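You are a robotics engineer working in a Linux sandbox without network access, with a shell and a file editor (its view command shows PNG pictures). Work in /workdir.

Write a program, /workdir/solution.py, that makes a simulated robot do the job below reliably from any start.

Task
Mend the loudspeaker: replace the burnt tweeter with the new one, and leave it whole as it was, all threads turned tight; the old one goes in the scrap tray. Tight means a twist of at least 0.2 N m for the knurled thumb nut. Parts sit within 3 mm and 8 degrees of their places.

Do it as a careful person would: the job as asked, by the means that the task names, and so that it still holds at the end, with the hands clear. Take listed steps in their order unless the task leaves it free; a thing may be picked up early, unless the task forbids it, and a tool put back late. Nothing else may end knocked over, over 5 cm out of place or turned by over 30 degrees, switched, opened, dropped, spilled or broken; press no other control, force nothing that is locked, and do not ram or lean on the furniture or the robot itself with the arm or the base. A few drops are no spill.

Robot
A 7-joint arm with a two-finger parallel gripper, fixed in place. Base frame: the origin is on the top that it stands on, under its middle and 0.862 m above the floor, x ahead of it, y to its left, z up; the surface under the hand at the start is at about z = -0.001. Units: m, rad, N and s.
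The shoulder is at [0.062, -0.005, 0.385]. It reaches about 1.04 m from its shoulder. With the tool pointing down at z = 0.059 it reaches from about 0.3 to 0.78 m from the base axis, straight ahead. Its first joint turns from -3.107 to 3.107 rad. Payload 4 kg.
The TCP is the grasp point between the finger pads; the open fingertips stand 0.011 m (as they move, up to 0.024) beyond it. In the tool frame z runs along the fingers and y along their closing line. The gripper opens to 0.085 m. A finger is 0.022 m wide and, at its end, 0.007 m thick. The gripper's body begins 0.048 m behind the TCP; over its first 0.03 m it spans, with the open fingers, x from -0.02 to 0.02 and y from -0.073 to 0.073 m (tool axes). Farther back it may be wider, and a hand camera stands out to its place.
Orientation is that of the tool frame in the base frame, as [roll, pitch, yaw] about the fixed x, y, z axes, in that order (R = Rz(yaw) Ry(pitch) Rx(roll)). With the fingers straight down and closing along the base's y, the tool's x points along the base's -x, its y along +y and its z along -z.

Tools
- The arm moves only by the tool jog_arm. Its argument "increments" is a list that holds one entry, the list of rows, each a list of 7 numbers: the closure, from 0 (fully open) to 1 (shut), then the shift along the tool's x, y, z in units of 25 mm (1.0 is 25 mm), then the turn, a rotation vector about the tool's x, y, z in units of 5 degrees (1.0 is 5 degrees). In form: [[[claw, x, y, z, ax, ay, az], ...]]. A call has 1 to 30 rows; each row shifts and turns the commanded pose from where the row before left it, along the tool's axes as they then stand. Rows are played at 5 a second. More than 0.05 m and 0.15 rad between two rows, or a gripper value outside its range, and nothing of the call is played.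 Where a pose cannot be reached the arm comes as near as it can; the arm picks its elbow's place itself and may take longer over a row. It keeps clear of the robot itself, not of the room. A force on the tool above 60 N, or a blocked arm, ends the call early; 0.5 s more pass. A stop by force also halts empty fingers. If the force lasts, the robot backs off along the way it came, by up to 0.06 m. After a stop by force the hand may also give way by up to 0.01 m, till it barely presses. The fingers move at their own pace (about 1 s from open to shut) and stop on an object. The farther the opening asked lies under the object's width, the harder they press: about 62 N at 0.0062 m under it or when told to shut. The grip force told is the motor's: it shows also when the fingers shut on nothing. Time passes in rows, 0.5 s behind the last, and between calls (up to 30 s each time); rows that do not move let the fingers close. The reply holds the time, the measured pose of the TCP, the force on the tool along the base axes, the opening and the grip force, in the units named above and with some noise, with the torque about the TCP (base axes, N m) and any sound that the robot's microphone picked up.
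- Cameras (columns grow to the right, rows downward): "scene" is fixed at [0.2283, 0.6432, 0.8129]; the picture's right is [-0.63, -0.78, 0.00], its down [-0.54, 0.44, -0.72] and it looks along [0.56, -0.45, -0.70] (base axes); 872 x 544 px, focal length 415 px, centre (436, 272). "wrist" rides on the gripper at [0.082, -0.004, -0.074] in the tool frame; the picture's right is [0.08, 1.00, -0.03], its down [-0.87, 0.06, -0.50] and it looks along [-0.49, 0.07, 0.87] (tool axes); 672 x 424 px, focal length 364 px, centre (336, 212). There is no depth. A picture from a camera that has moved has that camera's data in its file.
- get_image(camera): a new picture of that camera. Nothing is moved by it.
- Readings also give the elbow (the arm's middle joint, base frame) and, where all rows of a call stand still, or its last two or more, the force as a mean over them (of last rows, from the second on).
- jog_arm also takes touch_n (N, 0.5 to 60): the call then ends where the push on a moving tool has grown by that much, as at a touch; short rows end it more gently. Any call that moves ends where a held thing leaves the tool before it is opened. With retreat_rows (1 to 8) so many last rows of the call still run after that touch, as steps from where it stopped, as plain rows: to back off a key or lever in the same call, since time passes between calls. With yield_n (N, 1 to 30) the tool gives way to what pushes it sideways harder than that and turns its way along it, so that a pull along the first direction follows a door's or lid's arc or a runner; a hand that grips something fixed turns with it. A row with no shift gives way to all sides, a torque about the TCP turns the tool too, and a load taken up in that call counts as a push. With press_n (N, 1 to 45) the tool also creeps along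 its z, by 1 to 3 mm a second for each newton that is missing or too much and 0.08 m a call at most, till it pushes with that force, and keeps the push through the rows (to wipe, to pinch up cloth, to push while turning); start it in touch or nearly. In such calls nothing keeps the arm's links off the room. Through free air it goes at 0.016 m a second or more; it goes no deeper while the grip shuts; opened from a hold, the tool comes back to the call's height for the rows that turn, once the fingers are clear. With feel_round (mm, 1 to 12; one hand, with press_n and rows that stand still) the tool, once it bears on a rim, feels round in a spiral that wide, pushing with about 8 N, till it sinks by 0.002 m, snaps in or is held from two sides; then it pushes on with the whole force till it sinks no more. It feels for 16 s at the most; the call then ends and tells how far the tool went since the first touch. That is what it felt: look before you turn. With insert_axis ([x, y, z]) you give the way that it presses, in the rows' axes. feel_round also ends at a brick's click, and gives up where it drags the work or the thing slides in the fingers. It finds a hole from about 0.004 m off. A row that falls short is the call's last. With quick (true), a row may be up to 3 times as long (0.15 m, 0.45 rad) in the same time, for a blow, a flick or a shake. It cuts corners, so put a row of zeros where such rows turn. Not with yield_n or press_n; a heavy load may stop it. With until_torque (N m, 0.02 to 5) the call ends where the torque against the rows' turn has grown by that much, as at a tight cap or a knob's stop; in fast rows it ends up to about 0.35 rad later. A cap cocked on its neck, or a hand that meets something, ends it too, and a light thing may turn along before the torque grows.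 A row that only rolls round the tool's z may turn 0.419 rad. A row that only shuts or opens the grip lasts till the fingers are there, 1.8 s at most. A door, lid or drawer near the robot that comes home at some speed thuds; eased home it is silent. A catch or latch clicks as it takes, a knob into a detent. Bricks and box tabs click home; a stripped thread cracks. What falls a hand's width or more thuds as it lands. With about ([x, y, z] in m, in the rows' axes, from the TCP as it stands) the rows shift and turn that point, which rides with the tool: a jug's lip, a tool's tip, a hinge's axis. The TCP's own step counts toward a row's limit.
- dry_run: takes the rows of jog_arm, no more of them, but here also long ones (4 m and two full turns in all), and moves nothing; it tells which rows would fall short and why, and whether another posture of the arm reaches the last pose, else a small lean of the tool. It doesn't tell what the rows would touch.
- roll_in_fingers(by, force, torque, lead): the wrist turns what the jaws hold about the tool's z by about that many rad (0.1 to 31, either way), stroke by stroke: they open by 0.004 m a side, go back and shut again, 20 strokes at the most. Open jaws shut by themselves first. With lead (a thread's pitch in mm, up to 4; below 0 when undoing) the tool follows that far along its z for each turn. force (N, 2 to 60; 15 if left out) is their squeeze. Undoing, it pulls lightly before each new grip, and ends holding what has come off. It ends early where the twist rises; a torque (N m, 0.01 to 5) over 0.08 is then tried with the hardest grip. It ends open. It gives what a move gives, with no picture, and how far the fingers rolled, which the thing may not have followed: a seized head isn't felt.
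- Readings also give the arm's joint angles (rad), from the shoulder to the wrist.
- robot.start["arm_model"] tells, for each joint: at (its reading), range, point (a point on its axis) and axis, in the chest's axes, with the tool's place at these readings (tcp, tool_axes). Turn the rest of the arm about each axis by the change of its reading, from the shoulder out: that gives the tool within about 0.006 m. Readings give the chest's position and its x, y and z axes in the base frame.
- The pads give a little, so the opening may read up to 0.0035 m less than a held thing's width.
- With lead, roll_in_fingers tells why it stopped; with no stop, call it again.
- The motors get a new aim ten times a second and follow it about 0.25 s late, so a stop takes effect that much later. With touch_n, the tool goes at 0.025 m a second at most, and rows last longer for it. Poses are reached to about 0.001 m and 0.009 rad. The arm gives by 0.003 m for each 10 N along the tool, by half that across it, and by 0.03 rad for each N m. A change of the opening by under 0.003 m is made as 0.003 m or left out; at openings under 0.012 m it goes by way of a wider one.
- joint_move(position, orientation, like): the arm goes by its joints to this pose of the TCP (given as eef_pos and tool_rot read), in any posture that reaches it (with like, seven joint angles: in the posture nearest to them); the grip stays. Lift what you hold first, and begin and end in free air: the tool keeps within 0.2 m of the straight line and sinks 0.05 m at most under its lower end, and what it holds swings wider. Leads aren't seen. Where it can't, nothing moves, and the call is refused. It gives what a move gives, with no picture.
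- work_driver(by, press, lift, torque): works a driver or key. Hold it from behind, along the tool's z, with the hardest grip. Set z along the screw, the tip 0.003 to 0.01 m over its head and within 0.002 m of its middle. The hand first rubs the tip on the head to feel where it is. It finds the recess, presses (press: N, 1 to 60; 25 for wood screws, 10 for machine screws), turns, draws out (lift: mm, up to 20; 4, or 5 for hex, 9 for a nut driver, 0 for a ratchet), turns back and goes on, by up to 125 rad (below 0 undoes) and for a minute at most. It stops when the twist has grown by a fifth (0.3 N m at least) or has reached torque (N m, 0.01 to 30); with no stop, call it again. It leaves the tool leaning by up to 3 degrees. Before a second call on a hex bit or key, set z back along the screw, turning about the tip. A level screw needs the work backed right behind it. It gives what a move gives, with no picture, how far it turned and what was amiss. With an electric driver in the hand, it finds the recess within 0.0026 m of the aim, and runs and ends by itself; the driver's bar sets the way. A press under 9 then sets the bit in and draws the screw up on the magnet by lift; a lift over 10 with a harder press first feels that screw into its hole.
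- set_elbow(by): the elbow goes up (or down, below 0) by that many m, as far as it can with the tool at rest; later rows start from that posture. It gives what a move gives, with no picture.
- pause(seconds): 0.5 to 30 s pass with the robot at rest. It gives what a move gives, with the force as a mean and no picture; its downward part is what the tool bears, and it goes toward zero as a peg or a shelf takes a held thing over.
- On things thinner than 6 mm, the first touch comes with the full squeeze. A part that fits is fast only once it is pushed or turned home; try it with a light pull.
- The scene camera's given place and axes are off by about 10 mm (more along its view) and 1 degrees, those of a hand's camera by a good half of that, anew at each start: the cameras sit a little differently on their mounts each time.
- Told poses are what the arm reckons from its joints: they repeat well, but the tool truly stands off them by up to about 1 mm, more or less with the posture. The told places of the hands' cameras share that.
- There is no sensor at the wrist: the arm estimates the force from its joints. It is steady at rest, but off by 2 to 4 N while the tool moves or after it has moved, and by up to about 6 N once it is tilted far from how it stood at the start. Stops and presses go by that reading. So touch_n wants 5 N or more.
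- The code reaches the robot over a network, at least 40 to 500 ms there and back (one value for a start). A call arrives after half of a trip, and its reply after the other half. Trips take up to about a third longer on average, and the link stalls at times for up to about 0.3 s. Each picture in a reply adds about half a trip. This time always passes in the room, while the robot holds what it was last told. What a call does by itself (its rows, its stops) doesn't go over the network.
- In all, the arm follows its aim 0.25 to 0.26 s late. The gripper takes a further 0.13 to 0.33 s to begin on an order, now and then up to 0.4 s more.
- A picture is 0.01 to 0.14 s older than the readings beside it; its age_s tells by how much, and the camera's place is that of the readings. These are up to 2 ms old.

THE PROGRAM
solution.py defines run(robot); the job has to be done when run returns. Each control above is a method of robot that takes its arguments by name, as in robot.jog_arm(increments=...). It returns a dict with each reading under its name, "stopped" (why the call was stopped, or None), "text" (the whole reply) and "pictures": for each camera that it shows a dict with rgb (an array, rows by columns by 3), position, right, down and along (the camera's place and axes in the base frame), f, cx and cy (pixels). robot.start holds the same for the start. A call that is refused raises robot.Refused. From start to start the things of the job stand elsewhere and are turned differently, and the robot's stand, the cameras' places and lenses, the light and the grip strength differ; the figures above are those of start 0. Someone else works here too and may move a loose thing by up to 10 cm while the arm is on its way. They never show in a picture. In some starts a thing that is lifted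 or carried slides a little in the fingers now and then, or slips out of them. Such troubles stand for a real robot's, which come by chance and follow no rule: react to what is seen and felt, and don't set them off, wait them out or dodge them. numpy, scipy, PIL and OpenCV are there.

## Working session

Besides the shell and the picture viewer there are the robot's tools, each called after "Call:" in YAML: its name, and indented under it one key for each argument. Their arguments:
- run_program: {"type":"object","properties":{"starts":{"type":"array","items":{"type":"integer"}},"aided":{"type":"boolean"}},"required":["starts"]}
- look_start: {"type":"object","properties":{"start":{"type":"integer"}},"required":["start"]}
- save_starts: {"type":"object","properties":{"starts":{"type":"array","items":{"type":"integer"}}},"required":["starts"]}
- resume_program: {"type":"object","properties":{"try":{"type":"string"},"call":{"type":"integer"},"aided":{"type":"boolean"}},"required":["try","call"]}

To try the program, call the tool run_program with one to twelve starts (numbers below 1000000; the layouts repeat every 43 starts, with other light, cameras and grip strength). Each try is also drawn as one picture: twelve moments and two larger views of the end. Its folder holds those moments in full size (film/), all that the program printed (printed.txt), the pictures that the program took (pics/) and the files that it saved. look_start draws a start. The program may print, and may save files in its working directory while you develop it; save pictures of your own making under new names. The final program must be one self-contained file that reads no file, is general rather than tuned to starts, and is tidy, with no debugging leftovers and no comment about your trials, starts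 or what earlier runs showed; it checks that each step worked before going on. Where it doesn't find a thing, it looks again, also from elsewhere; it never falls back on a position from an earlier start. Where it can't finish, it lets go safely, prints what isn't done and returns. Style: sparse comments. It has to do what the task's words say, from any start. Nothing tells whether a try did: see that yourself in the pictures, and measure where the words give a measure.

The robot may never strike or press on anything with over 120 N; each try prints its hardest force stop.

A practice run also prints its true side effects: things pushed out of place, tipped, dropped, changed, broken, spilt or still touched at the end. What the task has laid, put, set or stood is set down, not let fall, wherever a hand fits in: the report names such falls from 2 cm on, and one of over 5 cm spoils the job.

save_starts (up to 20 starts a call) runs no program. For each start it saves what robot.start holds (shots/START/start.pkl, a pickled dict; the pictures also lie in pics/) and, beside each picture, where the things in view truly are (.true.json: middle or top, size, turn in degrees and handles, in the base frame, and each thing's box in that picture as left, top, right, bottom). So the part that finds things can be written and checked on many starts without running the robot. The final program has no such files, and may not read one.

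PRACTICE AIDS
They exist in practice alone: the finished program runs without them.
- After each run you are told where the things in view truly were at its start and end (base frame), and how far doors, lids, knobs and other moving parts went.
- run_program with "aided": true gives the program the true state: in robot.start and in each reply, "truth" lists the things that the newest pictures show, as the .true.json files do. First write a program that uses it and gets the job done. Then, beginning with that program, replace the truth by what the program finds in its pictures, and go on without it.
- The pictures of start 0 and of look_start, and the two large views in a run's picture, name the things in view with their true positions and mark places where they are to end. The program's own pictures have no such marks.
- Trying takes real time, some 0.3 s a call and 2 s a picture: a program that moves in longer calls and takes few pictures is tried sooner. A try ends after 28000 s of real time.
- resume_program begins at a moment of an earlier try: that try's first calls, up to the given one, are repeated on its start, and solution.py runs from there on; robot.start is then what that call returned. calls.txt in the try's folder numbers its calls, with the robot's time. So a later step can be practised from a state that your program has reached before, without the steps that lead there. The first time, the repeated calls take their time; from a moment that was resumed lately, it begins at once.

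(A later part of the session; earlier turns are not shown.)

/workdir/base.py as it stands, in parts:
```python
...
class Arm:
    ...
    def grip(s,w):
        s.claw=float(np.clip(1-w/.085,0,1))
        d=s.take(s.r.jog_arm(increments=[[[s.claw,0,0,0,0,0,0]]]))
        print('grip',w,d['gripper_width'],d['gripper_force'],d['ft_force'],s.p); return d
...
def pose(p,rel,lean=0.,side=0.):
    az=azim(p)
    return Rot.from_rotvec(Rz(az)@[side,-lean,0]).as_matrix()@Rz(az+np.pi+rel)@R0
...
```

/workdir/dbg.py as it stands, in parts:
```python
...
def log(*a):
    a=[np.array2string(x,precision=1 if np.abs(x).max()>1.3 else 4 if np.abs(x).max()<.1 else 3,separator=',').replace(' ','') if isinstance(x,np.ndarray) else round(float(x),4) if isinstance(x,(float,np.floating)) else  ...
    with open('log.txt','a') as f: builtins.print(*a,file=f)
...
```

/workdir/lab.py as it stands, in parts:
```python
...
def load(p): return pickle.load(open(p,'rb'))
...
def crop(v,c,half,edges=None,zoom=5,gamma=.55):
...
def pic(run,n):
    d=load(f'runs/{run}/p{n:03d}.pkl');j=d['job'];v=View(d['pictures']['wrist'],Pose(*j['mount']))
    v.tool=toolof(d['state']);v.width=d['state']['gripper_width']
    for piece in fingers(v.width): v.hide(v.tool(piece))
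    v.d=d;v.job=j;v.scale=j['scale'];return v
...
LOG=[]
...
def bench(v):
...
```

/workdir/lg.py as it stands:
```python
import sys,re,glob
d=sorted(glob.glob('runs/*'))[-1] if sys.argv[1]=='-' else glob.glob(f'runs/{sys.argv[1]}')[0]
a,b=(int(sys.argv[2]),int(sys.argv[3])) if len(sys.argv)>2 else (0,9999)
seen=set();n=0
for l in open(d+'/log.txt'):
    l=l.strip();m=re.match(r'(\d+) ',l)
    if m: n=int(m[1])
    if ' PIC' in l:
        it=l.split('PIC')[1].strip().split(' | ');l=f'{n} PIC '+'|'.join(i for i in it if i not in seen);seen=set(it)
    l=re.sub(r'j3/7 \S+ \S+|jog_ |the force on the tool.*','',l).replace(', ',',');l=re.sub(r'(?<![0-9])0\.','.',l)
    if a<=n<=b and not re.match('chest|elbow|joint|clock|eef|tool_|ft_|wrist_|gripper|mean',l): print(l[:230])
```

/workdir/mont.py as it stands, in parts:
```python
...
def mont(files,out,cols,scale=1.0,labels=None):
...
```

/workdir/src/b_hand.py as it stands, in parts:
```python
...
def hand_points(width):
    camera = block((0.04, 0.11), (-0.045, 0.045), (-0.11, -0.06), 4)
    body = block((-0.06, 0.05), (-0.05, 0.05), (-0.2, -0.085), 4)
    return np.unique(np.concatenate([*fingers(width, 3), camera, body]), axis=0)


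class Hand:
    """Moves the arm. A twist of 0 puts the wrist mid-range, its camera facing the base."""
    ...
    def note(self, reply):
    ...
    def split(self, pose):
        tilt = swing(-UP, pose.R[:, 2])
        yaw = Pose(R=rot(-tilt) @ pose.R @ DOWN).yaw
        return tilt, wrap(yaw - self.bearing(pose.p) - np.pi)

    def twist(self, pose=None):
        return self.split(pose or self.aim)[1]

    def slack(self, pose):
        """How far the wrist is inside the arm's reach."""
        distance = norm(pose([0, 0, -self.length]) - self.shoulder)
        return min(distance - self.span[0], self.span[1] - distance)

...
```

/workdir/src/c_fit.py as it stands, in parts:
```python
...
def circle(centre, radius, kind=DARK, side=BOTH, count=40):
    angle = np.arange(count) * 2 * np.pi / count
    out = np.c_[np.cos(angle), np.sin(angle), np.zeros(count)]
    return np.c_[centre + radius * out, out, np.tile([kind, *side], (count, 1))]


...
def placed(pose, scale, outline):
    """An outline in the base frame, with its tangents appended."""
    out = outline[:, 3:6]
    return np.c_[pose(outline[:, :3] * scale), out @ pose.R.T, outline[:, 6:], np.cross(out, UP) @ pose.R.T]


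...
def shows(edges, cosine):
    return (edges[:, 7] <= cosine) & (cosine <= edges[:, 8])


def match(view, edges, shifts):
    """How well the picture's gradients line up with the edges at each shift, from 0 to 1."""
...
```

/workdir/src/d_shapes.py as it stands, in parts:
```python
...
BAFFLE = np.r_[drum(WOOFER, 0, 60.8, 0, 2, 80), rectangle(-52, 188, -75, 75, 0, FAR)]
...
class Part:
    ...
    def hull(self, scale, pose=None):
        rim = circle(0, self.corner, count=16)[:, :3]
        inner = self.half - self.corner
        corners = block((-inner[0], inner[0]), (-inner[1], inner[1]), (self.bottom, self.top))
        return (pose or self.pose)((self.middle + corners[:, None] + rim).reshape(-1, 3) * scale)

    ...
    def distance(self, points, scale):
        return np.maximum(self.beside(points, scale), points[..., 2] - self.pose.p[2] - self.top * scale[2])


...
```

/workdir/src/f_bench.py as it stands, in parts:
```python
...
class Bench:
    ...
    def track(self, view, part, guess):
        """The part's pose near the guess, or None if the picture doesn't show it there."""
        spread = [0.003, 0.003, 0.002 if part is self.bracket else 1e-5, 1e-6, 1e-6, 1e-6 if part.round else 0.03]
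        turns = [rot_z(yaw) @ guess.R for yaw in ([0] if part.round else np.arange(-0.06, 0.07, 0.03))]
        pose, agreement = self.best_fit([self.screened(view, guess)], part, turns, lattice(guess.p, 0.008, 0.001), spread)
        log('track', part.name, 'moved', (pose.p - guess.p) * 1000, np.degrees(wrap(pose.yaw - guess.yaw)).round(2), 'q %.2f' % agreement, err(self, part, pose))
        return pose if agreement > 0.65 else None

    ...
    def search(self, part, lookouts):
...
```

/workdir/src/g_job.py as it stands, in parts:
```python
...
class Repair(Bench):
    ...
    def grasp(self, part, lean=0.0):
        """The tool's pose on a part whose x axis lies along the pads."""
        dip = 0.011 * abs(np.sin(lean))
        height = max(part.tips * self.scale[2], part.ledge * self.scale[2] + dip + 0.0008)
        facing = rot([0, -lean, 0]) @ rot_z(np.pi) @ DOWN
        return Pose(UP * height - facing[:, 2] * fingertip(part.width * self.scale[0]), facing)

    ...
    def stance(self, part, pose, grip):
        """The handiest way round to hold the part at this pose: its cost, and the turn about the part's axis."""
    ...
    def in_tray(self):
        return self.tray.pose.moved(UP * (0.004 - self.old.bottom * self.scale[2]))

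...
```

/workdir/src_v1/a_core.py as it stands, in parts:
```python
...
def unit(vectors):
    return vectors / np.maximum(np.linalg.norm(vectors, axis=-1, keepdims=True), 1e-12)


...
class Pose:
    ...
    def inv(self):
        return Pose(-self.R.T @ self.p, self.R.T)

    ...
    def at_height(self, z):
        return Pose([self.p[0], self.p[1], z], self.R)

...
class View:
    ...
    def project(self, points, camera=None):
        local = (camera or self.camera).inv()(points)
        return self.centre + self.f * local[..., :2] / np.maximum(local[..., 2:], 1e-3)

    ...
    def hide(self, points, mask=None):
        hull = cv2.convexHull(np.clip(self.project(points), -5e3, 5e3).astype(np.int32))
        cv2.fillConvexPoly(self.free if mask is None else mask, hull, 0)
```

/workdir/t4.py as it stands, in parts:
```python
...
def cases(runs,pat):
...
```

```bash
cd /workdir; python3 sm.py 019 | sed 's/| pull.*| tw/|/' | cut -c1-560
```

```text
== 7 881s 521c F40 [end] put -2.2 -0.7 0.0 -0.3 -0.6 -0.8 0.6 0.6 | 0:33/0.04 1:34/0.04 0:38/0.06 1:38/0.02 0:42/0.15 1:43/0.63 0:43/0.57 1:46/0.69 0:43/0.88
    271:feel
== 12 929s 488c F74 [fitting the second thumb ] put -1.0 -0.9 2.8 1.2 -0.5 -1.0 0.7 2.2 3.7 3.9 |
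    152:SLID; 171:SLID; 189:SLIP; 189:TROUBLE a move was cut short (stopped in row; 201:SLID; 282:SLID; 289:thumbq0.72; 289:thumb nut is not where it was set down; 301:SLID; 307:feel; 307:thumb nut did not go down into place; 314:feelX; 315:thumb nut did not go down into place; 322:thumbq0.39
== 13 833s 500c F68 [end] put -0.3 -0.3 -1.2 0.1 -0.4 -1.4 -2.2 0.2 | 0:33/0.02 1:34/0.14 0:38/0.14 1:38/0.15 0:40/0.60 1:39/0.58 0:40/0.59 1:40/0.55
    216:SLID; 222:feel
== 14 736s 448c F60 [end] put -0.8 0.3 -0.8 -0.4 0.2 -0.7 -3.1 -0.3 | 0:33/0.05 1:34/0.34 0:34/0.56 1:35/0.80 0:35/0.72
    216:SLID; 222:feel
== 15 1132s 593c F32 [fitting the new tweeter] put -0.3 0.1 -1.2 0.3 |
    178:new tq0.13; 190:new tq0.59; 202:new tq0.61; 212:new tweeter does not stay in place; 216:new tq0.6; 228:new tq0.61; 240:new tq0.6; 250:new tweeter does not stay in place; 254:new tq0.61; 266:new tq0.61; 278:new tq0.59; 288:new tweeter does not stay in place; 292:new tq0.59; 304:new tq0.61; 316:new tq0.58; 326:new tweeter does not stay in place; 330:new tq0.6; 342:new tq0.6; 354:new tq0.6; 364:new tweeter does not stay in place; 368:new tq0.6; 380:new tq0.57; 392:new tq0.61; 402:new tweeter does not stay in place; 406:new tq0.61; 418:new tq0.59; 43
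== 16 1142s 573c F90 [end] put -1.3 -0.6 2.9 0.5 -0.6 -1.0 0.8 1.1 | 0:34/0.06 1:34/0.03 0:38/0.01 1:39/0.07 0:43/0.22 1:43/1.03 0:45/0.62 1:44/0.94 0:46/0.85
    179:SLID; 189:RESYNC [-0.002,0.0006,-0.0024]; 572:brackq0.72
== 17 1195s 777c F52 [end] put -0.1 -0.0 0.3 -0.0 -0.2 -0.5 0.4 -0.0 | 0:33/0.10 1:34/0.09 0:38/0.41 1:39/0.14 0:43/0.14 1:45/0.40 0:46/0.21 1:47/0.34 0:50/0.05 1:51/0.10 0:52/0.30 1:57/0.24 0:55/0.42 1:62/0.28
    161:SLID; 169:RESYNC [-0.0027,-0.0015,-0.0003]; 202:feel
== 18 900s 529c F55 [end] put 0.2 -1.8 0.8 0.5 -0.9 -1.3 -0.1 -0.0 | 0:34/0.04 1:35/0.15 0:39/0.22 1:40/0.42 0:45/0.41 1:46/0.29
    152:SLID; 171:SLID; 189:SLIP; 189:TROUBLE a move was cut short (stopped in row
== 19 1095s 600c F52 [end] put -1.1 -0.8 0.9 0.6 -1.2 -0.4 -0.8 0.7 | 0:33/0.02 1:34/0.08 0:38/0.15 1:38/-0.02 0:42/-0.00 1:44/0.31 0:45/0.54 1:45/0.41 0:51/0.36
    161:SLID; 179:RESYNC [-0.0006,-0.0015,0.0031]; 211:SLIP; 211:bracket did not come up; 238:SLID
== 20 701s 328c F57 [putting the burnt tweeter] put -0.2 -0.5 1.1 9.2 9.1 9.7 8.6 9.3 9.3 8.5 8.7 8.9 9.0 |
    161:SLID; 179:RESYNC [-0.0013,0.0007,-0.0052]; 184:burnt tweeter did not go down into place; 186:RESYNC [-0.0017,0.0002,-0.0026]; 193:burnt tweeter did not go down into place; 201:burnt tweeter did not go down into place; 221:burnt tweeter did not go down into place; 230:burnt tweeter did not go down into place; 240:burnt tweeter did not go down into place; 249:burntq0.3; 272:burnt tweeter did not go down into place; 280:burnt tweeter did not go down into place; 290:burnt tweeter did not go down into place; 299:burntq0.46; 318:RESYNC [0.0011,-0.0023,
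== 24 998s 513c F96 [fitting the bracket] put -0.8 -1.6 -0.8 0.5 0.0 |
    169:SLIP; 169:TROUBLE a move was cut short (stopped in row; 177:brackq0.4; 227:fingers met something at the new tweeter; 235:fingers met something at the new tweeter; 243:fingers met something at the new tweeter; 251:fingers met something at the new tweeter; 259:fingers met something at the new tweeter; 267:fingers met something at the new tweeter; 279:SLID; 295:SLIP; 295:TROUBLE a move was cut short (stopped in row; 299:brackq0.2
== 28 1124s 582c F98 [end] put -0.9 0.7 15.8 14.9 13.0 0.3 1.7 1.1 -1.4 -0.2 -0.4 | 0:34/0.09 1:33/0.12 0:38/0.11 1:38/0.58 0:39/0.79 1:38/0.97 0:39/0.86
    156:bracket did not go down into place; 158:RESYNC [-0.0035,0.0026,-0.0035]; 160:SLID; 162:SLID; 162:TROUBLE there is no room to lay the bracket ; 167:TROUBLE there is no room to lay the bracket ; 188:bracket did not go down into place; 190:RESYNC [-0.0024,0.0017,-0.0032]; 192:SLID; 194:SLID; 194:TROUBLE there is no room to lay the bracket ; 199:TROUBLE there is no room to lay the bracket ; 220:bracket did not go down into place; 223:SLID; 225:TROUBLE there is no room to lay the bracket ; 230:TROUBLE there is no room to lay the bracket ; 283:SLID; 29
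```

```bash
cd /workdir && python3 lg.py 019_start12 276 323 | grep -v "^sightings\|^grip " | sed 's/Tz [^ ]* //' | cut -c1-150
```

```text
276 588.4 1  [.5984,-.1016,.153] F [1.4,-.5,-.3] w .0387 .0 
277 591.6 12 touch=8 [.5977,-.1013,.1285] F [.7,-.8,-.9] w .0387 .0 
278 593.5 1  [.5977,-.1012,.129] F [1.12,-.99,-.52] w .025 72.3 
279 PIC knurl [.597,-.101,.109] 111 0
gripped thumb nut [1.4,-.1,3.3] [.,3.5,-.] .77 ERR .5 -.2 -.0
280 596.2 7 touch=12 [.5976,-.1016,.1548] F [1.4,-.2,-1.2] w .025 72.7 
281 598.6 8  [.5483,-.0984,.175] F [1.0,-.5,-.9] w .025 72.7 
282 PIC knurl [.548,-.099,.155] 65 0
inhand thumb nut [-2.7,.4,-4.8] [-.,-1.7,-.] .65 .95 ERR .2 .7 -.0
SLID
283 600.5 2  [.5499,-.1014,.1793] F [.5,-.6,-1.8] w .025 72.2 
284 PIC knurl [.549,-.101,.159] 70 2
inhand thumb nut [1.8,-.5,1.5] [-.,-2.,.] .93 .98 ERR -1.3 2.9 -4.3 tilt 2
track cabinet moved [-.0964,-.0767,-.001] -.06 q .99 ERR .1 -.1 .7 yaw -.1
285 602.2 1  [.5501,-.1011,.1604] F [1.7,-.5,.5] w .025 72.4 
286 604.8 10 touch=5 [.5498,-.1014,.1496] F [1.1,-1.2,.9] w .025 72.5  stopped in row 9: 
put thumb nut [.6,.4,2.2]
287 606.2 1  [.5499,-.1014,.1495] F [1.15,-1.14,.5] w .0397 .1 
288 608.0 5  [.5493,-.1012,.195] F [1.0,.3,-.9] w .0397 .0 
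289 PIC knurl [.551,-.103,.124] 60 56
track thumb nut moved [4.4,-4.8,.] .0 q .72 ERR 1.0 .1 -1.2 tilt 56
TROUBLE the thumb nut is not where it was set down
290 610.0 1  [.5493,-.1012,.1945] F [1.02,.31,-.86] w .0496 .0 
291 611.0 1  [.5493,-.1012,.1945] F [1.02,.32,-.83] w .0496 .2 
292 612.8 2  [.547,-.0983,.1879] F [1.0,.1,.3] w .0851 .1 
293 PIC 
track thumb nut moved [4.4,-5.2,.] .0 q .80 ERR 1.0 -.3 -1.2 tilt 56
294 615.2 1  [.547,-.0983,.1878] F [1.0,.07,.28] w .039 .1 
295 616.2 1  [.5513,-.1037,.167] F [1.5,-1.2,.7] w .039 .1 
296 619.7 13 touch=8 [.5519,-.1038,.1428] F [1.1,.8,1.1] w .039 .0 
297 621.5 1  [.5522,-.1034,.1431] F [1.26,-.2,.65] w .0259 72.7 
298 PIC 
gripped thumb nut [-.79,.306,-.417] [.1,3.9,-.] .70 ERR 1.2 -.2 -1.2 tilt 56
299 624.4 7 touch=12 [.5518,-.1031,.1686] F [1.8,.8,-1.4] w .0259 72.5 
300 625.7 2  [.5471,-.099,.1751] F [1.9,-.7,-1.0] w .0259 72.9 
301 PIC knurl [.546,-.098,.156] 60 56
inhand thumb nut [-2.2,-.2,3.4] [.,29.9,-.] .65 .86 ERR 1.1 -.8 -1.2 tilt 56
SLID
302 628.1 5  [.5411,-.0903,.1694] F [1.4,-.6,-1.2] w .0259 72.9 
303 PIC knurl [.546,-.098,.152] 73 28
inhand thumb nut [.198,-.036,1.073] [.,1.9,-.] .76 .76 ERR 1.0 -.3 2.2 tilt 28
track cabinet moved [-.112,.126,-.001] .17 q 1.00 ERR -.0 .3 .7 yaw .1
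304 629.9 1  [.541,-.0907,.1509] F [1.9,.6,-1.8] w .0259 72.8 
305 631.5 10 touch=5 [.5415,-.0905,.1483] F [1.2,1.3,.6] w .0259 72.4  stopped in row 4: 
306 633.3 9 touch=10 [.5416,-.0901,.1481] F [1.4,1.0,.8] w .0259 72.7  stopped in row 4: 
307 636.1 3 press=8 feel_=3 [.544,-.0921,.1416] F [1.06,3.12,4.74] w .0259 72.9  stopped in row 3: it sank and bears again,or is held from two sides; 
put thumb nut [2.6,-1.9,3.7]
TROUBLE the thumb nut did not go down into place
308 638.0 5  [.5444,-.0927,.1874] F [2.3,.6,-1.1] w .0259 72.5 
309 639.3 2  [.541,-.0908,.17] F [2.4,1.4,-1.3] w .0259 73.5 
310 PIC knurl [.546,-.098,.153] 73 27
inhand thumb nut [.294,.496,1.271] [.1,1.8,-.] .74 .76 ERR .8 -.9 1.8 tilt 27
track cabinet moved [.123,-.259,-.001] .03 q 1.00 ERR .1 .0 .6 yaw .1
311 640.9 1  [.5419,-.0904,.1505] F [.1,1.8,-2.1] w .0259 72.8 
312 642.6 10 touch=5 [.5418,-.0904,.1475] F [1.6,.2,-.1] w .0259 72.5  stopped in row 4: 
313 644.3 8 touch=10 [.5419,-.0907,.1475] F [1.3,.6,-1.1] w .0259 72.2  stopped in row 4: 
314 662.3 3 press=8 feel_=3 [.5484,-.0977,.1418] F [.56,4.86,5.55] w .0259 73.1   {'the tool went since the first touch': [.0044,-.0057,.0002]}
315 663.6 5 touch=3 [.5484,-.0977,.1418] F [2.2,1.1,-1.1] w .0259 72.8  stopped in row 2: 
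put thumb nut [6.9,-7.2,3.9]
TROUBLE the thumb nut did not go down into place
316 665.5 5  [.5486,-.0977,.1877] F [1.0,1.5,-1.1] w .0259 72.9 
317 667.2 3  [.544,-.0969,.1873] F [1.1,1.2,-1.2] w .0259 72.6 
318 671.3 19 touch=6 [.5449,-.0973,.1476] F [2.4,.2,-1.3] w .0259 72.0  stopped in row 17: 
319 672.7 1  [.5442,-.0978,.1475] F [2.09,.85,-1.56] w .0355 .0 
320 674.6 5  [.5438,-.0976,.1877] F [1.9,1.5,-1.5] w .0355 .1 
321 676.7 5  [.5514,-.1034,.1882] F [.7,-1.5,-.3] w .0851 .1 
322 PIC books [.613,-.051,.063] -176 0|new t [.549,-.057,.105] -130 0|tweet [.549,-.057,.109] -176 0|knurl [.544,-.01,.12] 127 0|knurl [.534,-.094,.12
track thumb nut moved [-5.8,.3,.] .0 q .39 ERR 12.2 -9.1 -2.2 tilt 90
323 679.5 7  [.4663,-.0514,.1975] F [1.3,-1.0,-1.7] w .0851 .2 
```

```bash
cd /workdir && python3 - <<'E'
import glob,re,numpy as np
for d in sorted(glob.glob('runs/019*')):
    L=open(d+'/log.txt').read().split('\n');g='';n=0
    for i,l in enumerate(L):
        m=re.match(r'(\d+) PIC',l)
        if m:n=m[1]
        f=lambda l:re.sub(r'-?\d+\.\d*',lambda m:'%.1f'%float(m[0]) if len(m[0].split('.')[1])>2 else m[0],l)
        if l.startswith('gripped'): g=f(l[8:]);first=True
        if l.startswith('inhand'):
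            e=np.array(re.search(r'ERR (\S+) (\S+) (\S+)',l).groups(),float) if 'ERR' in l else np.zeros(3)
            if first and (L[i+1]=='SLID' or np.abs(e).max()>2 or 'tilt' in l): print(d[14:],n,g[:3],g[g.index('['):].replace('0.','.'),'=>',f(l[l.index('['):]).replace('0.','.'),L[i+1]=='SLID' and 'S' or '')
            first=False
E
```

```text
12 152 bra [.6,.2,-1.2] [-.,-2.2,-.1] .90 ERR .6 .1 -.1 yaw -.3 => [-.6,-.3,1.5] [.,2.1,-.] .81 .98 ERR .5 .6 .4 yaw -.0 S
12 171 bur [-.4,-.1,-.9] [-.1,-1.0,-.0] .95 ERR .4 .5 1.3 => [.5,-.3,-4.6] [.1,-.4,.0] .72 .96 ERR -.2 .2 5.7 tilt 1 S
12 201 new [-.6,.2,-.8] [-.1,.4,.0] .89 ERR .0 .5 .1 => [-.5,-.2,-6.3] [.0,.1,.] .43 .83 ERR .7 .1 7.0 S
12 282 thu [1.4,-.1,3.3] [.,3.5,-.] .77 ERR .5 -.2 -.0 => [-2.7,.4,-4.8] [-.,-1.7,-.] .65 .95 ERR .2 .7 -.0 S
12 301 thu [-.79,.3,-.4] [.1,3.9,-.] .70 ERR 1.2 -.2 -1.2 tilt 56 => [-2.2,-.2,3.4] [.,29.9,-.] .65 .86 ERR 1.1 -.8 -1.2 tilt 56 S
13 133 thu [1.5,.1,1.4] [-.1,.1,.0] 1.00 ERR .6 -1.3 -.8 => [.0,.2,.0] [-.1,.4,.0] .98 1.00 ERR -.9 -.7 -.8 tilt 1 
13 216 thu [1.1,.5,2.8] [.1,2.7,-.] .70 ERR .2 -.1 .0 => [-.8,-.4,-2.5] [-.,-1.5,-.] .84 .96 ERR .2 -.4 .1 S
14 216 thu [1.3,.1,2.4] [.4,2.5,-.] .66 ERR -.7 -.5 -.7 => [-1.5,-.1,-2.9] [-.3,-2.2,-.] .74 .93 ERR -.3 -1.2 -1.0 S
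16 179 bra [.1,.1,-1.5] [.7,-1.8,-.1] .96 ERR -.2 .1 -.5 yaw -.2 => [-.,.2,1.7] [-.4,2.1,.3] .75 .94 ERR .2 -.4 -.8 yaw .0 S
17 142 thu [.8,.23,.8] [-.2,.8,.0] .96 ERR .5 .6 -.5 tilt 1 => [-.3,.1,-.2] [.1,.0,-.0] 1.00 1.00 ERR -.7 -.3 .2 tilt 1 
17 161 bra [.2,.2,-.4] [-.6,-.2,.0] .78 ERR .0 -.1 -.3 yaw .0 => [-.2,.3,.8] [.3,1.0,-.1] .86 .98 ERR -.5 -.3 -.5 yaw -.4 S
18 152 bra [-.1,-.2,-.6] [-.1,-1.1,.2] .80 ERR -.3 .4 -.2 yaw .3 => [-.3,-.0,1.06] [-.1,1.5,-.] .84 .96 ERR -.3 -.0 -1.0 yaw .3 S
18 171 bur [-.3,.2,-1.3] [.16,-.6,.0] 1.00 ERR .2 .1 .4 => [-.2,-.3,-7.4] [-.6,.4,.0] .61 .95 ERR .3 -.3 7.6 tilt 1 S
19 161 bra [.3,.4,-.7] [-.2,-1.3,.0] .91 ERR .5 -.6 -.2 yaw -.2 => [-.0,-.4,.6] [.,2.1,.] .84 .95 ERR .4 .2 .5 yaw -.3 S
19 238 thu [.7,-.,2.] [.,4.5,-.] .73 ERR .1 .4 -.0 => [-.,-.,-1.6] [-.3,-4.,.] .73 .98 ERR -.1 -.7 .5 S
20 87 thu [1.,-.,1.7] [-.3,.9,.0] 1.00 ERR .2 .4 -.4 => [-.3,.3,.0] [-.2,.3,.0] .98 .98 ERR .3 -.2 -.0 tilt 1 
20 161 bra [-.3,.3,-.7] [.4,-.5,-.0] .87 ERR -.2 -.5 .1 yaw .3 => [.4,.,2.] [-.1,1.7,.2] .67 .90 ERR -.1 -.1 .0 yaw .3 S
20 269 bur [.1,.1,-1.1] [-.8,-1.7,-.] .93 ERR .3 .5 .9 tilt 18 => [.7,.2,1.0] [-.4,-.4,-.0] .95 .98 ERR -.1 .3 .4 tilt 1 
24 96 thu [.2,-.,1.5] [.1,.9,-.0] .98 ERR .7 .1 -1.6 tilt 1 => [.1,-.1,-.2] [.1,.0,.0] 1.00 1.00 ERR 1.2 .8 -1.9 tilt 1 
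24 151 thu [.1,.2,2.] [.2,1.5,-.] .98 ERR .9 .3 -2.9 => [.1,-.1,-.3] [.2,-.3,.0] 1.00 1.00 ERR .9 .8 -2.7 
24 279 new [.1,.,-3.1] [-.3,-5.1,-.1] .95 ERR .8 .3 -.2 => [.1,-.1,-3.8] [-.3,-3.6,-.] .59 .92 ERR 1.2 1.0 1.8 S
28 283 new [-1.8,.5,-2.4] [.4,-2.1,.] .79 ERR 1.3 -.9 -.8 => [2.4,.2,1.7] [-.1,-1.8,-.] .65 .83 ERR .4 -2.0 -.5 S
7 78 thu [-.5,.3,1.6] [.2,.7,-.0] 1.00 ERR .6 -.1 -1.6 => [-.3,-.2,.7] [-.1,-.0,-.0] .98 .98 ERR .3 -.2 -2.1 
7 217 thu [1.2,-.2,1.8] [-.0,.1,-.0] .55 ERR -.1 -.1 -.8 tilt 1 => [-.6,-.3,.3] [.2,.3,-.0] 1.00 .98 ERR .9 -.5 -.6 tilt 1 
```

```bash
cd /workdir && python3 - <<'E'
from t4 import *
v=pic('019_start15',190);b=bench(v);a=crop(v,b.new.pose.p,110,placed(b.new.pose,b.scale,b.new.outline),2)
g=lambda r,n:(255*(pic(r,n).rgb/255)**.7).astype(np.uint8)[...,::-1]
mont([a,g('019_start24',177),g('019_start24',299),cv2.resize(cv2.imread('runs/019_start28/bare.png'),None,fx=1.7,fy=1.7),g('019_start28',160),g('019_start20',180)],'v.png',3,.75)
E
python3 lg.py 019_start24 162 178 | grep -v "^sightings" | sed 's/Tz [^ ]* //' | cut -c1-170; python3 lg.py 019_start20 175 186 | sed 's/Tz [^ ]* //' | cut -c1-170
```

```text
162 PIC 
track bracket moved [.081,.183,-1.213] -.31 q .86 ERR 1.0 .2 -1.8 yaw -.2
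163 375.4 1  [.0635,-.6423,.18] F [-.31,-.69,2.04] w .0685 .1 
164 376.4 1  [.0635,-.6423,.1577] F [-.7,.5,-.9] w .0685 .0 
165 379.6 12 touch=8 [.0634,-.6424,.1334] F [-2.1,-.5,1.1] w .0685 .1 
166 382.0 1  [.0633,-.6425,.1339] F [-2.12,-.32,1.15] w .0541 90.2 
167 PIC 
gripped bracket [-.382,.074,-.297] [.16,.224,-.009] .86 ERR .9 .6 -1.8 yaw -.2
168 384.7 7 touch=12 [.064,-.642,.1605] F [-.5,-1.3,-.2] w .0541 90.8 
169 386.8 16  [.0078,-.4858,.1954] F [.0,-.6,.9] w .0179 1.2  stopped in row 7: the held thing left the tool; the commanded pose is
TROUBLE a move was cut short (stopped in row 7: the held thing left the tool; the commanded pose is now the measured one)
170 388.6 1  [.0079,-.4861,.1956] F [.9,-.03,-.05] w .0282 .2 
171 389.6 1  [.0079,-.4861,.1957] F [.88,-.08,-.08] w .0282 .0 
172 392.1 8  [.0924,-.723,.2225] F [1.2,-.6,.4] w .0848 .1 
173 PIC tweet [.021,-.524,.115] -44 0|scrap [.081,-.313,.009] 93
174 395.8 12  [-.0018,-.3324,.2274] F [.8,.1,-1.2] w .0848 .2 
175 PIC scrap [.081,-.313,.009] 93 |scrap [.081,-.313,.017] 93 0
spot .4238 [-.042,-.345,.005]
grip bracket .1174 lean .0
176 399.9 11  [.0644,-.6428,.1784] F [-.2,-.4,1.6] w .0848 .0 
177 PIC 
track bracket moved [-.8,4.5,-.3] -.29 q .40 ERR 42.2 -114.2 .9 yaw -32.4
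178 403.6 12  [.0639,-.5858,.2079] F [.4,-1.2,.2] w .0848 .1 
175 387.4 13 touch=8 [.5738,.0392,.1541] F [-.3,-.4,-1.6] w .054 .1 
176 389.2 1  [.5737,.0387,.1544] F [-.6,-.39,-1.47] w .0393 55.5 
177 PIC burnt [.582,.039,.127] -162 0
gripped burnt tweeter [-.041,.346,-1.015] [.091,-1.246,.004] .98 ERR -.2 .5 1.1
178 392.1 7 touch=12 [.5738,.039,.1805] F [-.7,.1,-5.3] w .0393 55.6 
179 395.8 13  [.8706,.0378,.0847] F [-.9,.5,-5.2] w .0393 55.1 
RESYNC [-.0013,.0007,-.0052]
180 396.9 1  [.873,.0368,.0929] F [-.7,1.1,-4.5] w .0393 55.5 
181 PIC burnt [.881,.037,.065] -168 0
inhand burnt tweeter [.29,.033,-.694] [.03,-.138,.] .93 .93 ERR .1 -.2 1.6
182 398.6 1  [.8732,.0369,.088] F [-1.0,.0,-4.2] w .0393 55.9 
183 402.4 17 touch=5 [.8732,.0364,.0671] F [-.8,1.1,-3.1] w .0393 55.5  stopped in row 14: 
184 404.6 8 touch=10 [.8722,.0362,.0671] F [-1.1,1.2,-1.1] w .0393 55.3  stopped in row 7: 
put burnt tweeter [.3,-.9,9.2]
TROUBLE the burnt tweeter did not go down into place
185 408.6 15  [.8717,.0373,.2088] F [1.0,-.2,-4.1] w .0393 55.8 
186 410.5 5  [.7299,.0508,.2259] F [-.3,.9,-4.6] w .0393 55.7 
RESYNC [-.0017,.0002,-.0026]Traceback (most recent call last):
  File "<stdin>", line 4, in <module>
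  File "<stdin>", line 3, in <lambda>
  File "/workdir/lab.py", line 17, in pic
    d=load(f'runs/{run}/p{n:03d}.pkl');j=d['job'];v=View(d['pictures']['wrist'],Pose(*j['mount']))
  File "/workdir/lab.py", line 5, in load
    def load(p): return pickle.load(open(p,'rb'))
                                    ~~~~^^^^^^^^
FileNotFoundError: [Errno 2] No such file or directory: 'runs/019_start20/p180.pkl'
```

View /workdir/v.png

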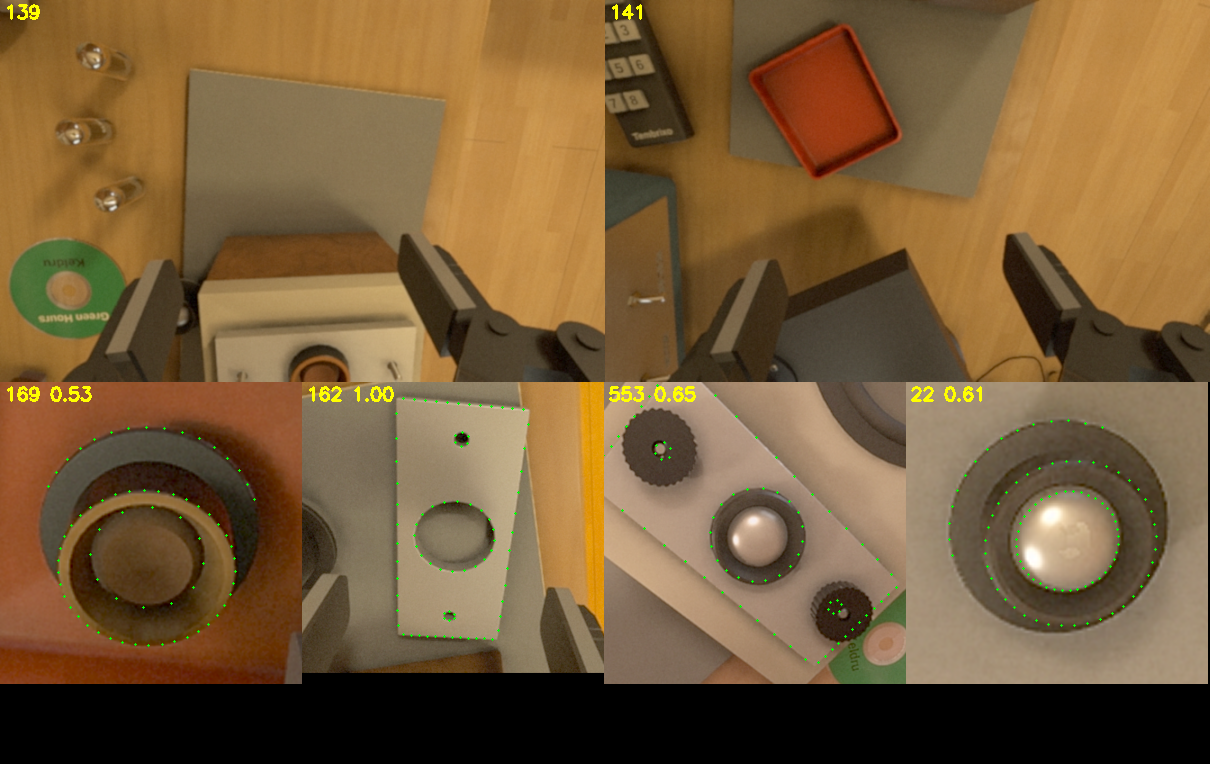

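```bash
cd /workdir && python3 - <<'E'
from t4 import *
v=pic('019_start15',190);b=bench(v);a=crop(v,b.new.pose.p,105,placed(b.new.pose,b.scale,b.new.outline),2)
g=lambda r,n:(255*(pic(r,n).rgb/255)**.7).astype(np.uint8)[...,::-1]
mont([a,g('019_start24',179),g('019_start24',299),cv2.resize(cv2.imread('runs/019_start28/bare.png'),None,fx=1.7,fy=1.7),g('019_start28',160),g('019_start20',181)],'v.png',3,.7)
E
python3 lg.py 019_start24 219 227 | grep -v "^sightings" | sed 's/Tz [^ ]* //' | cut -c1-150; python3 lg.py 019_start24 286 295 | sed 's/Tz [^ ]* //' | cut -c1-150; grep "^board\|^grip burnt" runs/019_start20/log.txt | head -2; grep -h "^spot" runs/019_start28/log.txt | tr '\n' ' '; grep -h "^spot" runs/019_start20/log.txt
```

```text
219 PIC burnt [.081,-.311,.026] -74 0
track burnt tweeter moved [.04,.0401,-.0002] .0 q .89 ERR -.0 .9 -.2
220 475.2 5  [.0753,-.2946,.2297] F [.0,-1.4,-.6] w .0851 .1 
221 PIC 
tray .9559 10 [.081,-.312,.005] [60.5,54.] ERR .4 .9 -.6 yaw .4
STEP fitting the new tweeter
grip new tweeter .4007 lean .4
222 480.8 18  [.1594,-.8077,.0955] F [.8,-.9,-.5] w .0592 .0 
223 PIC scrap [.081,-.313,.009] 93
track new tweeter moved [.482,-.259,-.] .0 q .90 ERR 1.2 -.1 -.2
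224 482.8 1  [.1593,-.8077,.0963] F [.86,-.74,-.53] w .0506 .0 
225 483.8 1  [.1601,-.8096,.0777] F [1.3,-.4,1.2] w .0506 .4 
226 487.2 13 touch=8 [.1597,-.8085,.051] F [.5,-1.4,-.3] w .0506 .1 
227 488.2 1 touch=10 [.1597,-.8085,.0511] F [.5,-1.37,-.41] w .0506 .0 
TROUBLE the fingers met something at the new tweeter
286 PIC new t [.063,-.644,.114] -33 0
track new tweeter moved [-.499,.097,-.] .0 q .86 ERR .8 .5 -.4
STEP fitting the bracket
grip bracket .1174 lean .0
287 598.5 14  [-.0426,-.345,.0725] F [.5,-.1,.6] w .0851 .0 
288 PIC 
track bracket moved [.026,.284,-.335] .08 q 1.00 ERR .6 .6 -1.0 yaw .2
289 600.7 1  [-.0425,-.3451,.0728] F [.58,.02,.51] w .0685 .0 
290 601.7 1  [-.0423,-.3443,.0507] F [.1,1.0,1.0] w .0685 .2 
291 605.1 13 touch=8 [-.0423,-.3444,.0269] F [.6,-.5,.0] w .0685 .0 
292 607.1 1  [-.0424,-.3443,.0272] F [.47,-.01,.45] w .0541 89.6 
293 PIC 
gripped bracket [.016,.081,-.463] [-.143,.15,.059] .99 ERR .6 .6 -1.0 yaw .2
294 609.9 7 touch=12 [-.0425,-.3443,.0534] F [1.0,-.5,-.7] w .0541 89.6 
295 612.3 16  [.0004,-.4663,.1954] F [-.1,-.3,-.7] w .0387 1.0  stopped in row 9: the held thing left the tool; the commanded pose is
TROUBLE a move was cut short (stopped in row 9: the held thing left the tool; the commanded pose is now the measured one)
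board 0.0087 [1.051,1.051,1.047]
grip burnt tweeter 3.8325 lean 0.4
spot 3.7774 [0.202,0.293,-0.002] spot 9 None spot 9 None spot 3.7774 [0.202,0.293,-0.002] spot 9 None spot 9 None spot 3.7924 [0.211,0.293,-0.002] spot 9 None spot 9 None spot 3.7924 [0.211,0.293,-0.002] spot 3.8503 [0.452,-0.057,0.009]
```

View /workdir/v.png

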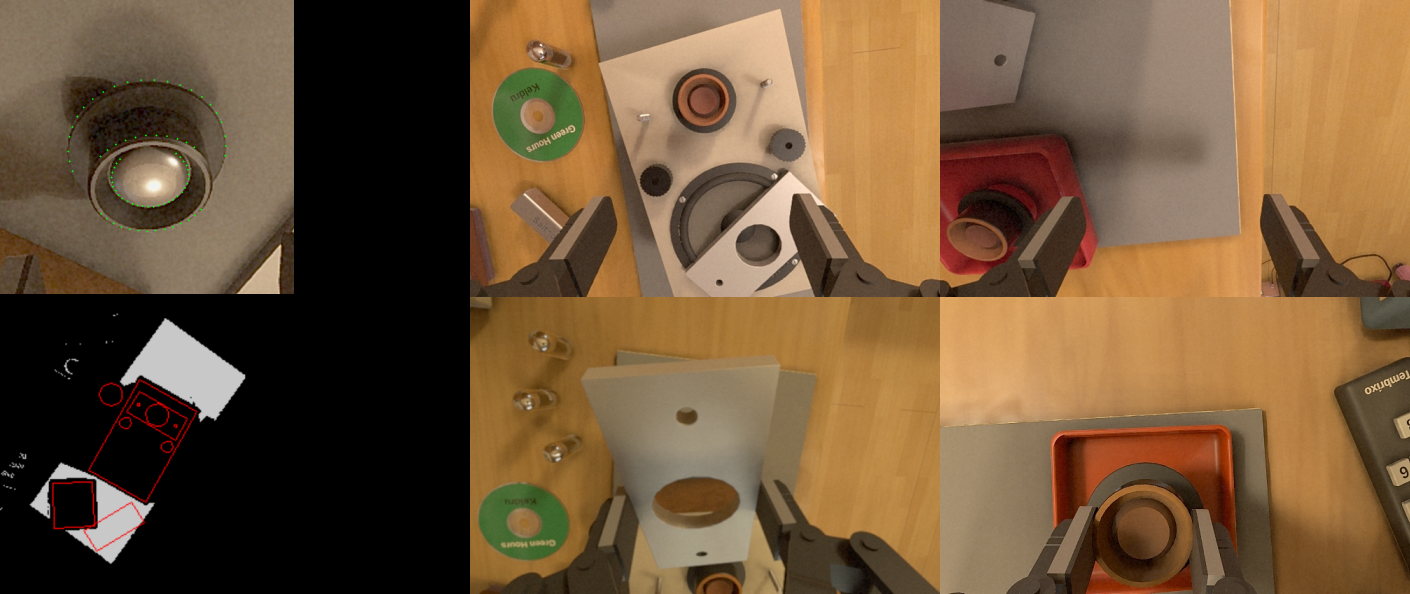

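```bash
cd /workdir && python3 - <<'E'
from t4 import *
for d in sorted(glob.glob('runs/01[5-9]*')):
    if not os.path.exists(d+'/log.txt'): continue
    L=open(d+'/log.txt').read().split('\n');step=''
    for i,l in enumerate(L):
        if l.startswith('STEP'): step=l[5:]
        if re.match(r'\d+ .*left the tool',l):
            nxt=[x for x in L[i:] if re.match('track|examine',x) and 'cabinet' not in x and 'ERR' in x][:1]
            print(d[5:],l.split()[0],step,re.search(r'\[.*?\]',l)[0],nxt and nxt[0][nxt[0].index('ERR'):])
        if l=='SLID' and 'thumb' in L[i-1] and '017' in d: print(d[5:],L[i-1])
P=np.array([eval(l[l.index('['):]) for d in glob.glob('runs/019*') for l in open(d+'/log.txt') if l.startswith('put')])
print(np.percentile(np.hypot(P[:,0],P[:,1]),[25,50,75,90]))
def full(run,n):
    v=pic(run,n);b=bench(v);b.hand=Hand(type('R',(),{'start':load(f'runs/{run}/start.pkl')}));b.hand.note(v.d['state']);b.hand.aim=b.hand.tool;return v,b
v,b=full('019_start20',172)
for lean in (.3,.4,.5,.6,.7):
    g=b.grasp(b.old,lean);c=[b.stance(b.old,p,g) for p in (b.old.pose,b.in_tray())];t=b.in_tray()*c[1][1]*g
    print(lean,[round(x[0],2) for x in c],'slack %.4f %.4f'%(b.hand.slack(t),b.hand.slack(t.at_height(b.clear))),'tw %.2f'%b.hand.twist(t),'gap %.4f'%b.cabinet.distance(t(hand_points(.05)),b.scale).min())
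E
grep -E "^18[34] " runs/019_start20/log.txt | cut -c100-300; sed -n '183,184p' runs/019_start20/calls.txt | cut -c1-200
```

```text
016_start5 178 putting the burnt tweeter in the tray [0.3449, 0.4729, 0.1626] ERR 0.3 -0.7 0.1
016_start5 187 putting the burnt tweeter in the tray [0.3442, 0.473, 0.1698] ERR -0.0 -0.3 -0.0
017_start11 inhand thumb nut [-0.7,-0.2,2.4] [0.2,1.5,-0.] 0.87 0.98 ERR -0.1 -0.6 -2.8
017_start11 inhand thumb nut [-0.3,-0.1,2.] [0.121,1.131,-0.006] 0.84 1.00 ERR 0.1 -0.2 -1.6
017_start8 238 fitting the bracket [0.5542, 0.0371, 0.1601] ERR -142.7 -76.2 -114.2 yaw 11.0 tilt 28
019_start12 189 fitting the new tweeter [0.3783, -0.0879, 0.1888] ERR -0.0 0.3 0.1
019_start18 189 fitting the new tweeter [0.4955, 0.0416, 0.1808] ERR 0.4 -0.2 -0.0
019_start19 211 fitting the bracket [0.4412, -0.1543, 0.0546] ERR 0.5 0.0 0.0 yaw -0.0
019_start24 169 taking the bracket off [0.0078, -0.4858, 0.1954] ERR 42.2 -114.2 0.9 yaw -32.4
019_start24 295 fitting the bracket [0.0004, -0.4663, 0.1954] ERR -95.8 85.6 -55.5 yaw 36.0 tilt 109
[0.3584 0.6186 0.9743 1.4002]
0.3 [0.0, np.float64(13.02)] slack -0.0012 -0.0104 tw -0.02 gap 0.0033
0.4 [0.0, np.float64(3.43)] slack 0.0294 0.0220 tw -0.02 gap -0.0022
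0.5 [0.0, np.float64(3.69)] slack 0.0182 0.0139 tw 0.67 gap -0.0034
0.6 [0.0, np.float64(4.25)] slack 0.0490 0.0481 tw 0.57 gap -0.0062
0.7 [0.0, np.float64(4.55)] slack 0.0162 0.0194 tw 0.87 gap -0.0076
0.333 -0.199 stopped in row 14: the force on the tool changed by as much as was ask 
0.332 -0.208 stopped in row 7: the force on the tool changed by as much as was aske 
183 402.4 s jog_arm
184 404.6 s jog_arm
```

```bash
cd /workdir && python3 - <<'E'
import glob,re,collections,numpy as np
Q=collections.defaultdict(list)
for d in glob.glob('runs/019*'):
    for l in open(d+'/log.txt'):
        m=re.match(r'(track|examine) (\w+).* q (\S+)',l)
        if m and not ('15' in d and 'new' in l): Q[m[1],m[2]].append(float(m[3]))
for k,v in Q.items(): print(k,len(v),sorted(v)[:12],np.median(v))
E
python3 lg.py 019_start15 572 600 | grep -v "^sightings\|^dome" | sed 's/Tz [^ ]* //' | cut -c1-150 | tail -22; grep -E "^57[0-9] .*jog" runs/019_start15/log.txt | sed 's/.*j3/j3/' | cut -c1-150
```

```text
('examine', 'new') 11 [0.77, 0.81, 0.84, 0.85, 0.85, 0.85, 0.88, 0.89, 0.92, 0.92, 0.93] 0.85
('track', 'cabinet') 228 [0.0, 0.2, 0.25, 0.3, 0.33, 0.45, 0.58, 0.58, 0.74, 0.76, 0.81, 0.84] 0.98
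('track', 'thumb') 78 [0.39, 0.72, 0.73, 0.77, 0.78, 0.78, 0.78, 0.8, 0.8, 0.8, 0.8, 0.8] 0.885
('track', 'bracket') 58 [0.2, 0.4, 0.72, 0.76, 0.76, 0.8, 0.8, 0.81, 0.81, 0.82, 0.82, 0.82] 0.89
('track', 'burnt') 28 [0.3, 0.46, 0.79, 0.82, 0.83, 0.84, 0.84, 0.84, 0.86, 0.86, 0.86, 0.87] 0.885
('track', 'new') 28 [0.76, 0.79, 0.81, 0.83, 0.85, 0.85, 0.86, 0.86, 0.88, 0.89, 0.9, 0.9] 0.905
('examine', 'burnt') 2 [0.52, 0.86] 0.69
('examine', 'bracket') 31 [0.2, 0.22, 0.23, 0.24, 0.24, 0.25, 0.25, 0.26, 0.26, 0.26, 0.26, 0.27] 0.31
('examine', 'thumb') 22 [0.12, 0.14, 0.17, 0.31, 0.31, 0.34, 0.35, 0.35, 0.36, 0.36, 0.36, 0.37] 0.365
SLID
track cabinet moved [-2.7,3.1,-.] -3.91 q .25 ERR 209.5 -58.0 -.3 yaw 10.4
580 1094.8 12  [.8152,-.0679,.2984] F [-1.5,.7,-3.5] w .0383 31.2 
581 PIC new t [.824,-.07,.274] -97 20
inhand new tweeter [-1.192,.438,-.384] [.3,4.4,.] .82 .86 ERR -.1 1.2 .6 tilt 20
582 1099.2 9  [.8873,-.3415,.2266] F [-2.1,1.7,-1.1] w .0383 30.9 
583 PIC new t [.902,-.349,.207] -113 40|scrap [.825,-.124,.004] 101
inhand new tweeter [-1.076,-.285,.051] [.3,4.4,.] .85 .92 ERR .4 1.3 .2 tilt 40
track cabinet moved [-8.5,-1.2,.] 3.1 q .20 ERR 371.0 -235.7 -.3 yaw 17.4
584 1104.3 17  [.8354,-.0804,.3062] F [-3.1,-.4,-2.2] w .0383 30.5 
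585 PIC new t [.845,-.082,.284] 124 23|scrap [.825,-.124,.004] 101 |scrap [.825,-.124,.012] 101 0
inhand new tweeter [1.1,-.3,1.9] [.5,-2.5,-.] .80 .86 ERR .2 .7 -1.2 tilt 23
586 1107.3 6  [.7242,-.2045,.2195] F [-2.0,.5,-2.1] w .0383 31.5 
587 PIC new t [.726,-.206,.194] 112 5
inhand new tweeter [-8.5,-.1,-6.3] [.5,5.,.] .81 .82 ERR .5 .7 .2 tilt 5
track cabinet moved [7.7,-5.6,-.] 1.07 q .33 ERR 164.8 -87.9 -.3 yaw -28.8
588 1109.9 1  [.7242,-.2056,.2192] F [-2.05,.4,-2.09] w .0383 30.4 
589 1112.8 9  [.407,-.0807,.2192] F [.8,.4,-1.5] w .0383 30.8 
590 1119.7 30 touch=6 [.4071,-.0811,.13] F [-.9,-1.1,-1.1] w .0383 30.8 
591 1126.8 30 touch=6 [.4069,-.0809,.0434] F [.2,-.7,.2] w .0383 30.7  stopped in row 30: 
592 1128.3 1  [.4069,-.0809,.0434] F [.36,-.69,-.06] w .0488 .1 
593 1132.2 15  [.4073,-.0805,.1907] F [.0,-.1,-1.4] w .0488 .0 
j3/7 0.068 0.096  
j3/7 0.093 0.103  
j3/7 0.105 0.014  
j3/7 0.106 0.009  
j3/7 0.119 0.042  
```

```bash
cd /workdir && python3 - <<'E'
from t4 import *
ims=[];lab=[]
for d in sorted(glob.glob('runs/019*')):
    r=d[5:]
    for _,n in cases([r],r'track cabinet.* q 0\.[4-7]'):
        v=pic(r,n);b=bench(v)
        if b.held: v.hide(b.held.hull(b.scale*1.08,v.tool*b.grip.inv()))
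        im=(255*(v.rgb/255)**.7).astype(np.uint8)[...,::-1].copy();im[v.free==0]//=2
        e=placed(b.cabinet.pose,b.scale,BAFFLE);ok=shows(e,np.sum(unit(v.camera.p-e[:,:3])*e[:,3:6],1))
        for p in v.project(e[ok,:3]): cv2.circle(im,(int(np.clip(p[0],-99,999)),int(np.clip(p[1],-99,999))),2,(0,255,0),-1)
        b.track(v,b.cabinet,b.cabinet.pose);ims.append(im);lab.append(f'{r[9:]} {n} {LOG[-1][5]}')
mont(ims[:6],'v.png',3,.65,lab)
E
```

```text
(no output)
```

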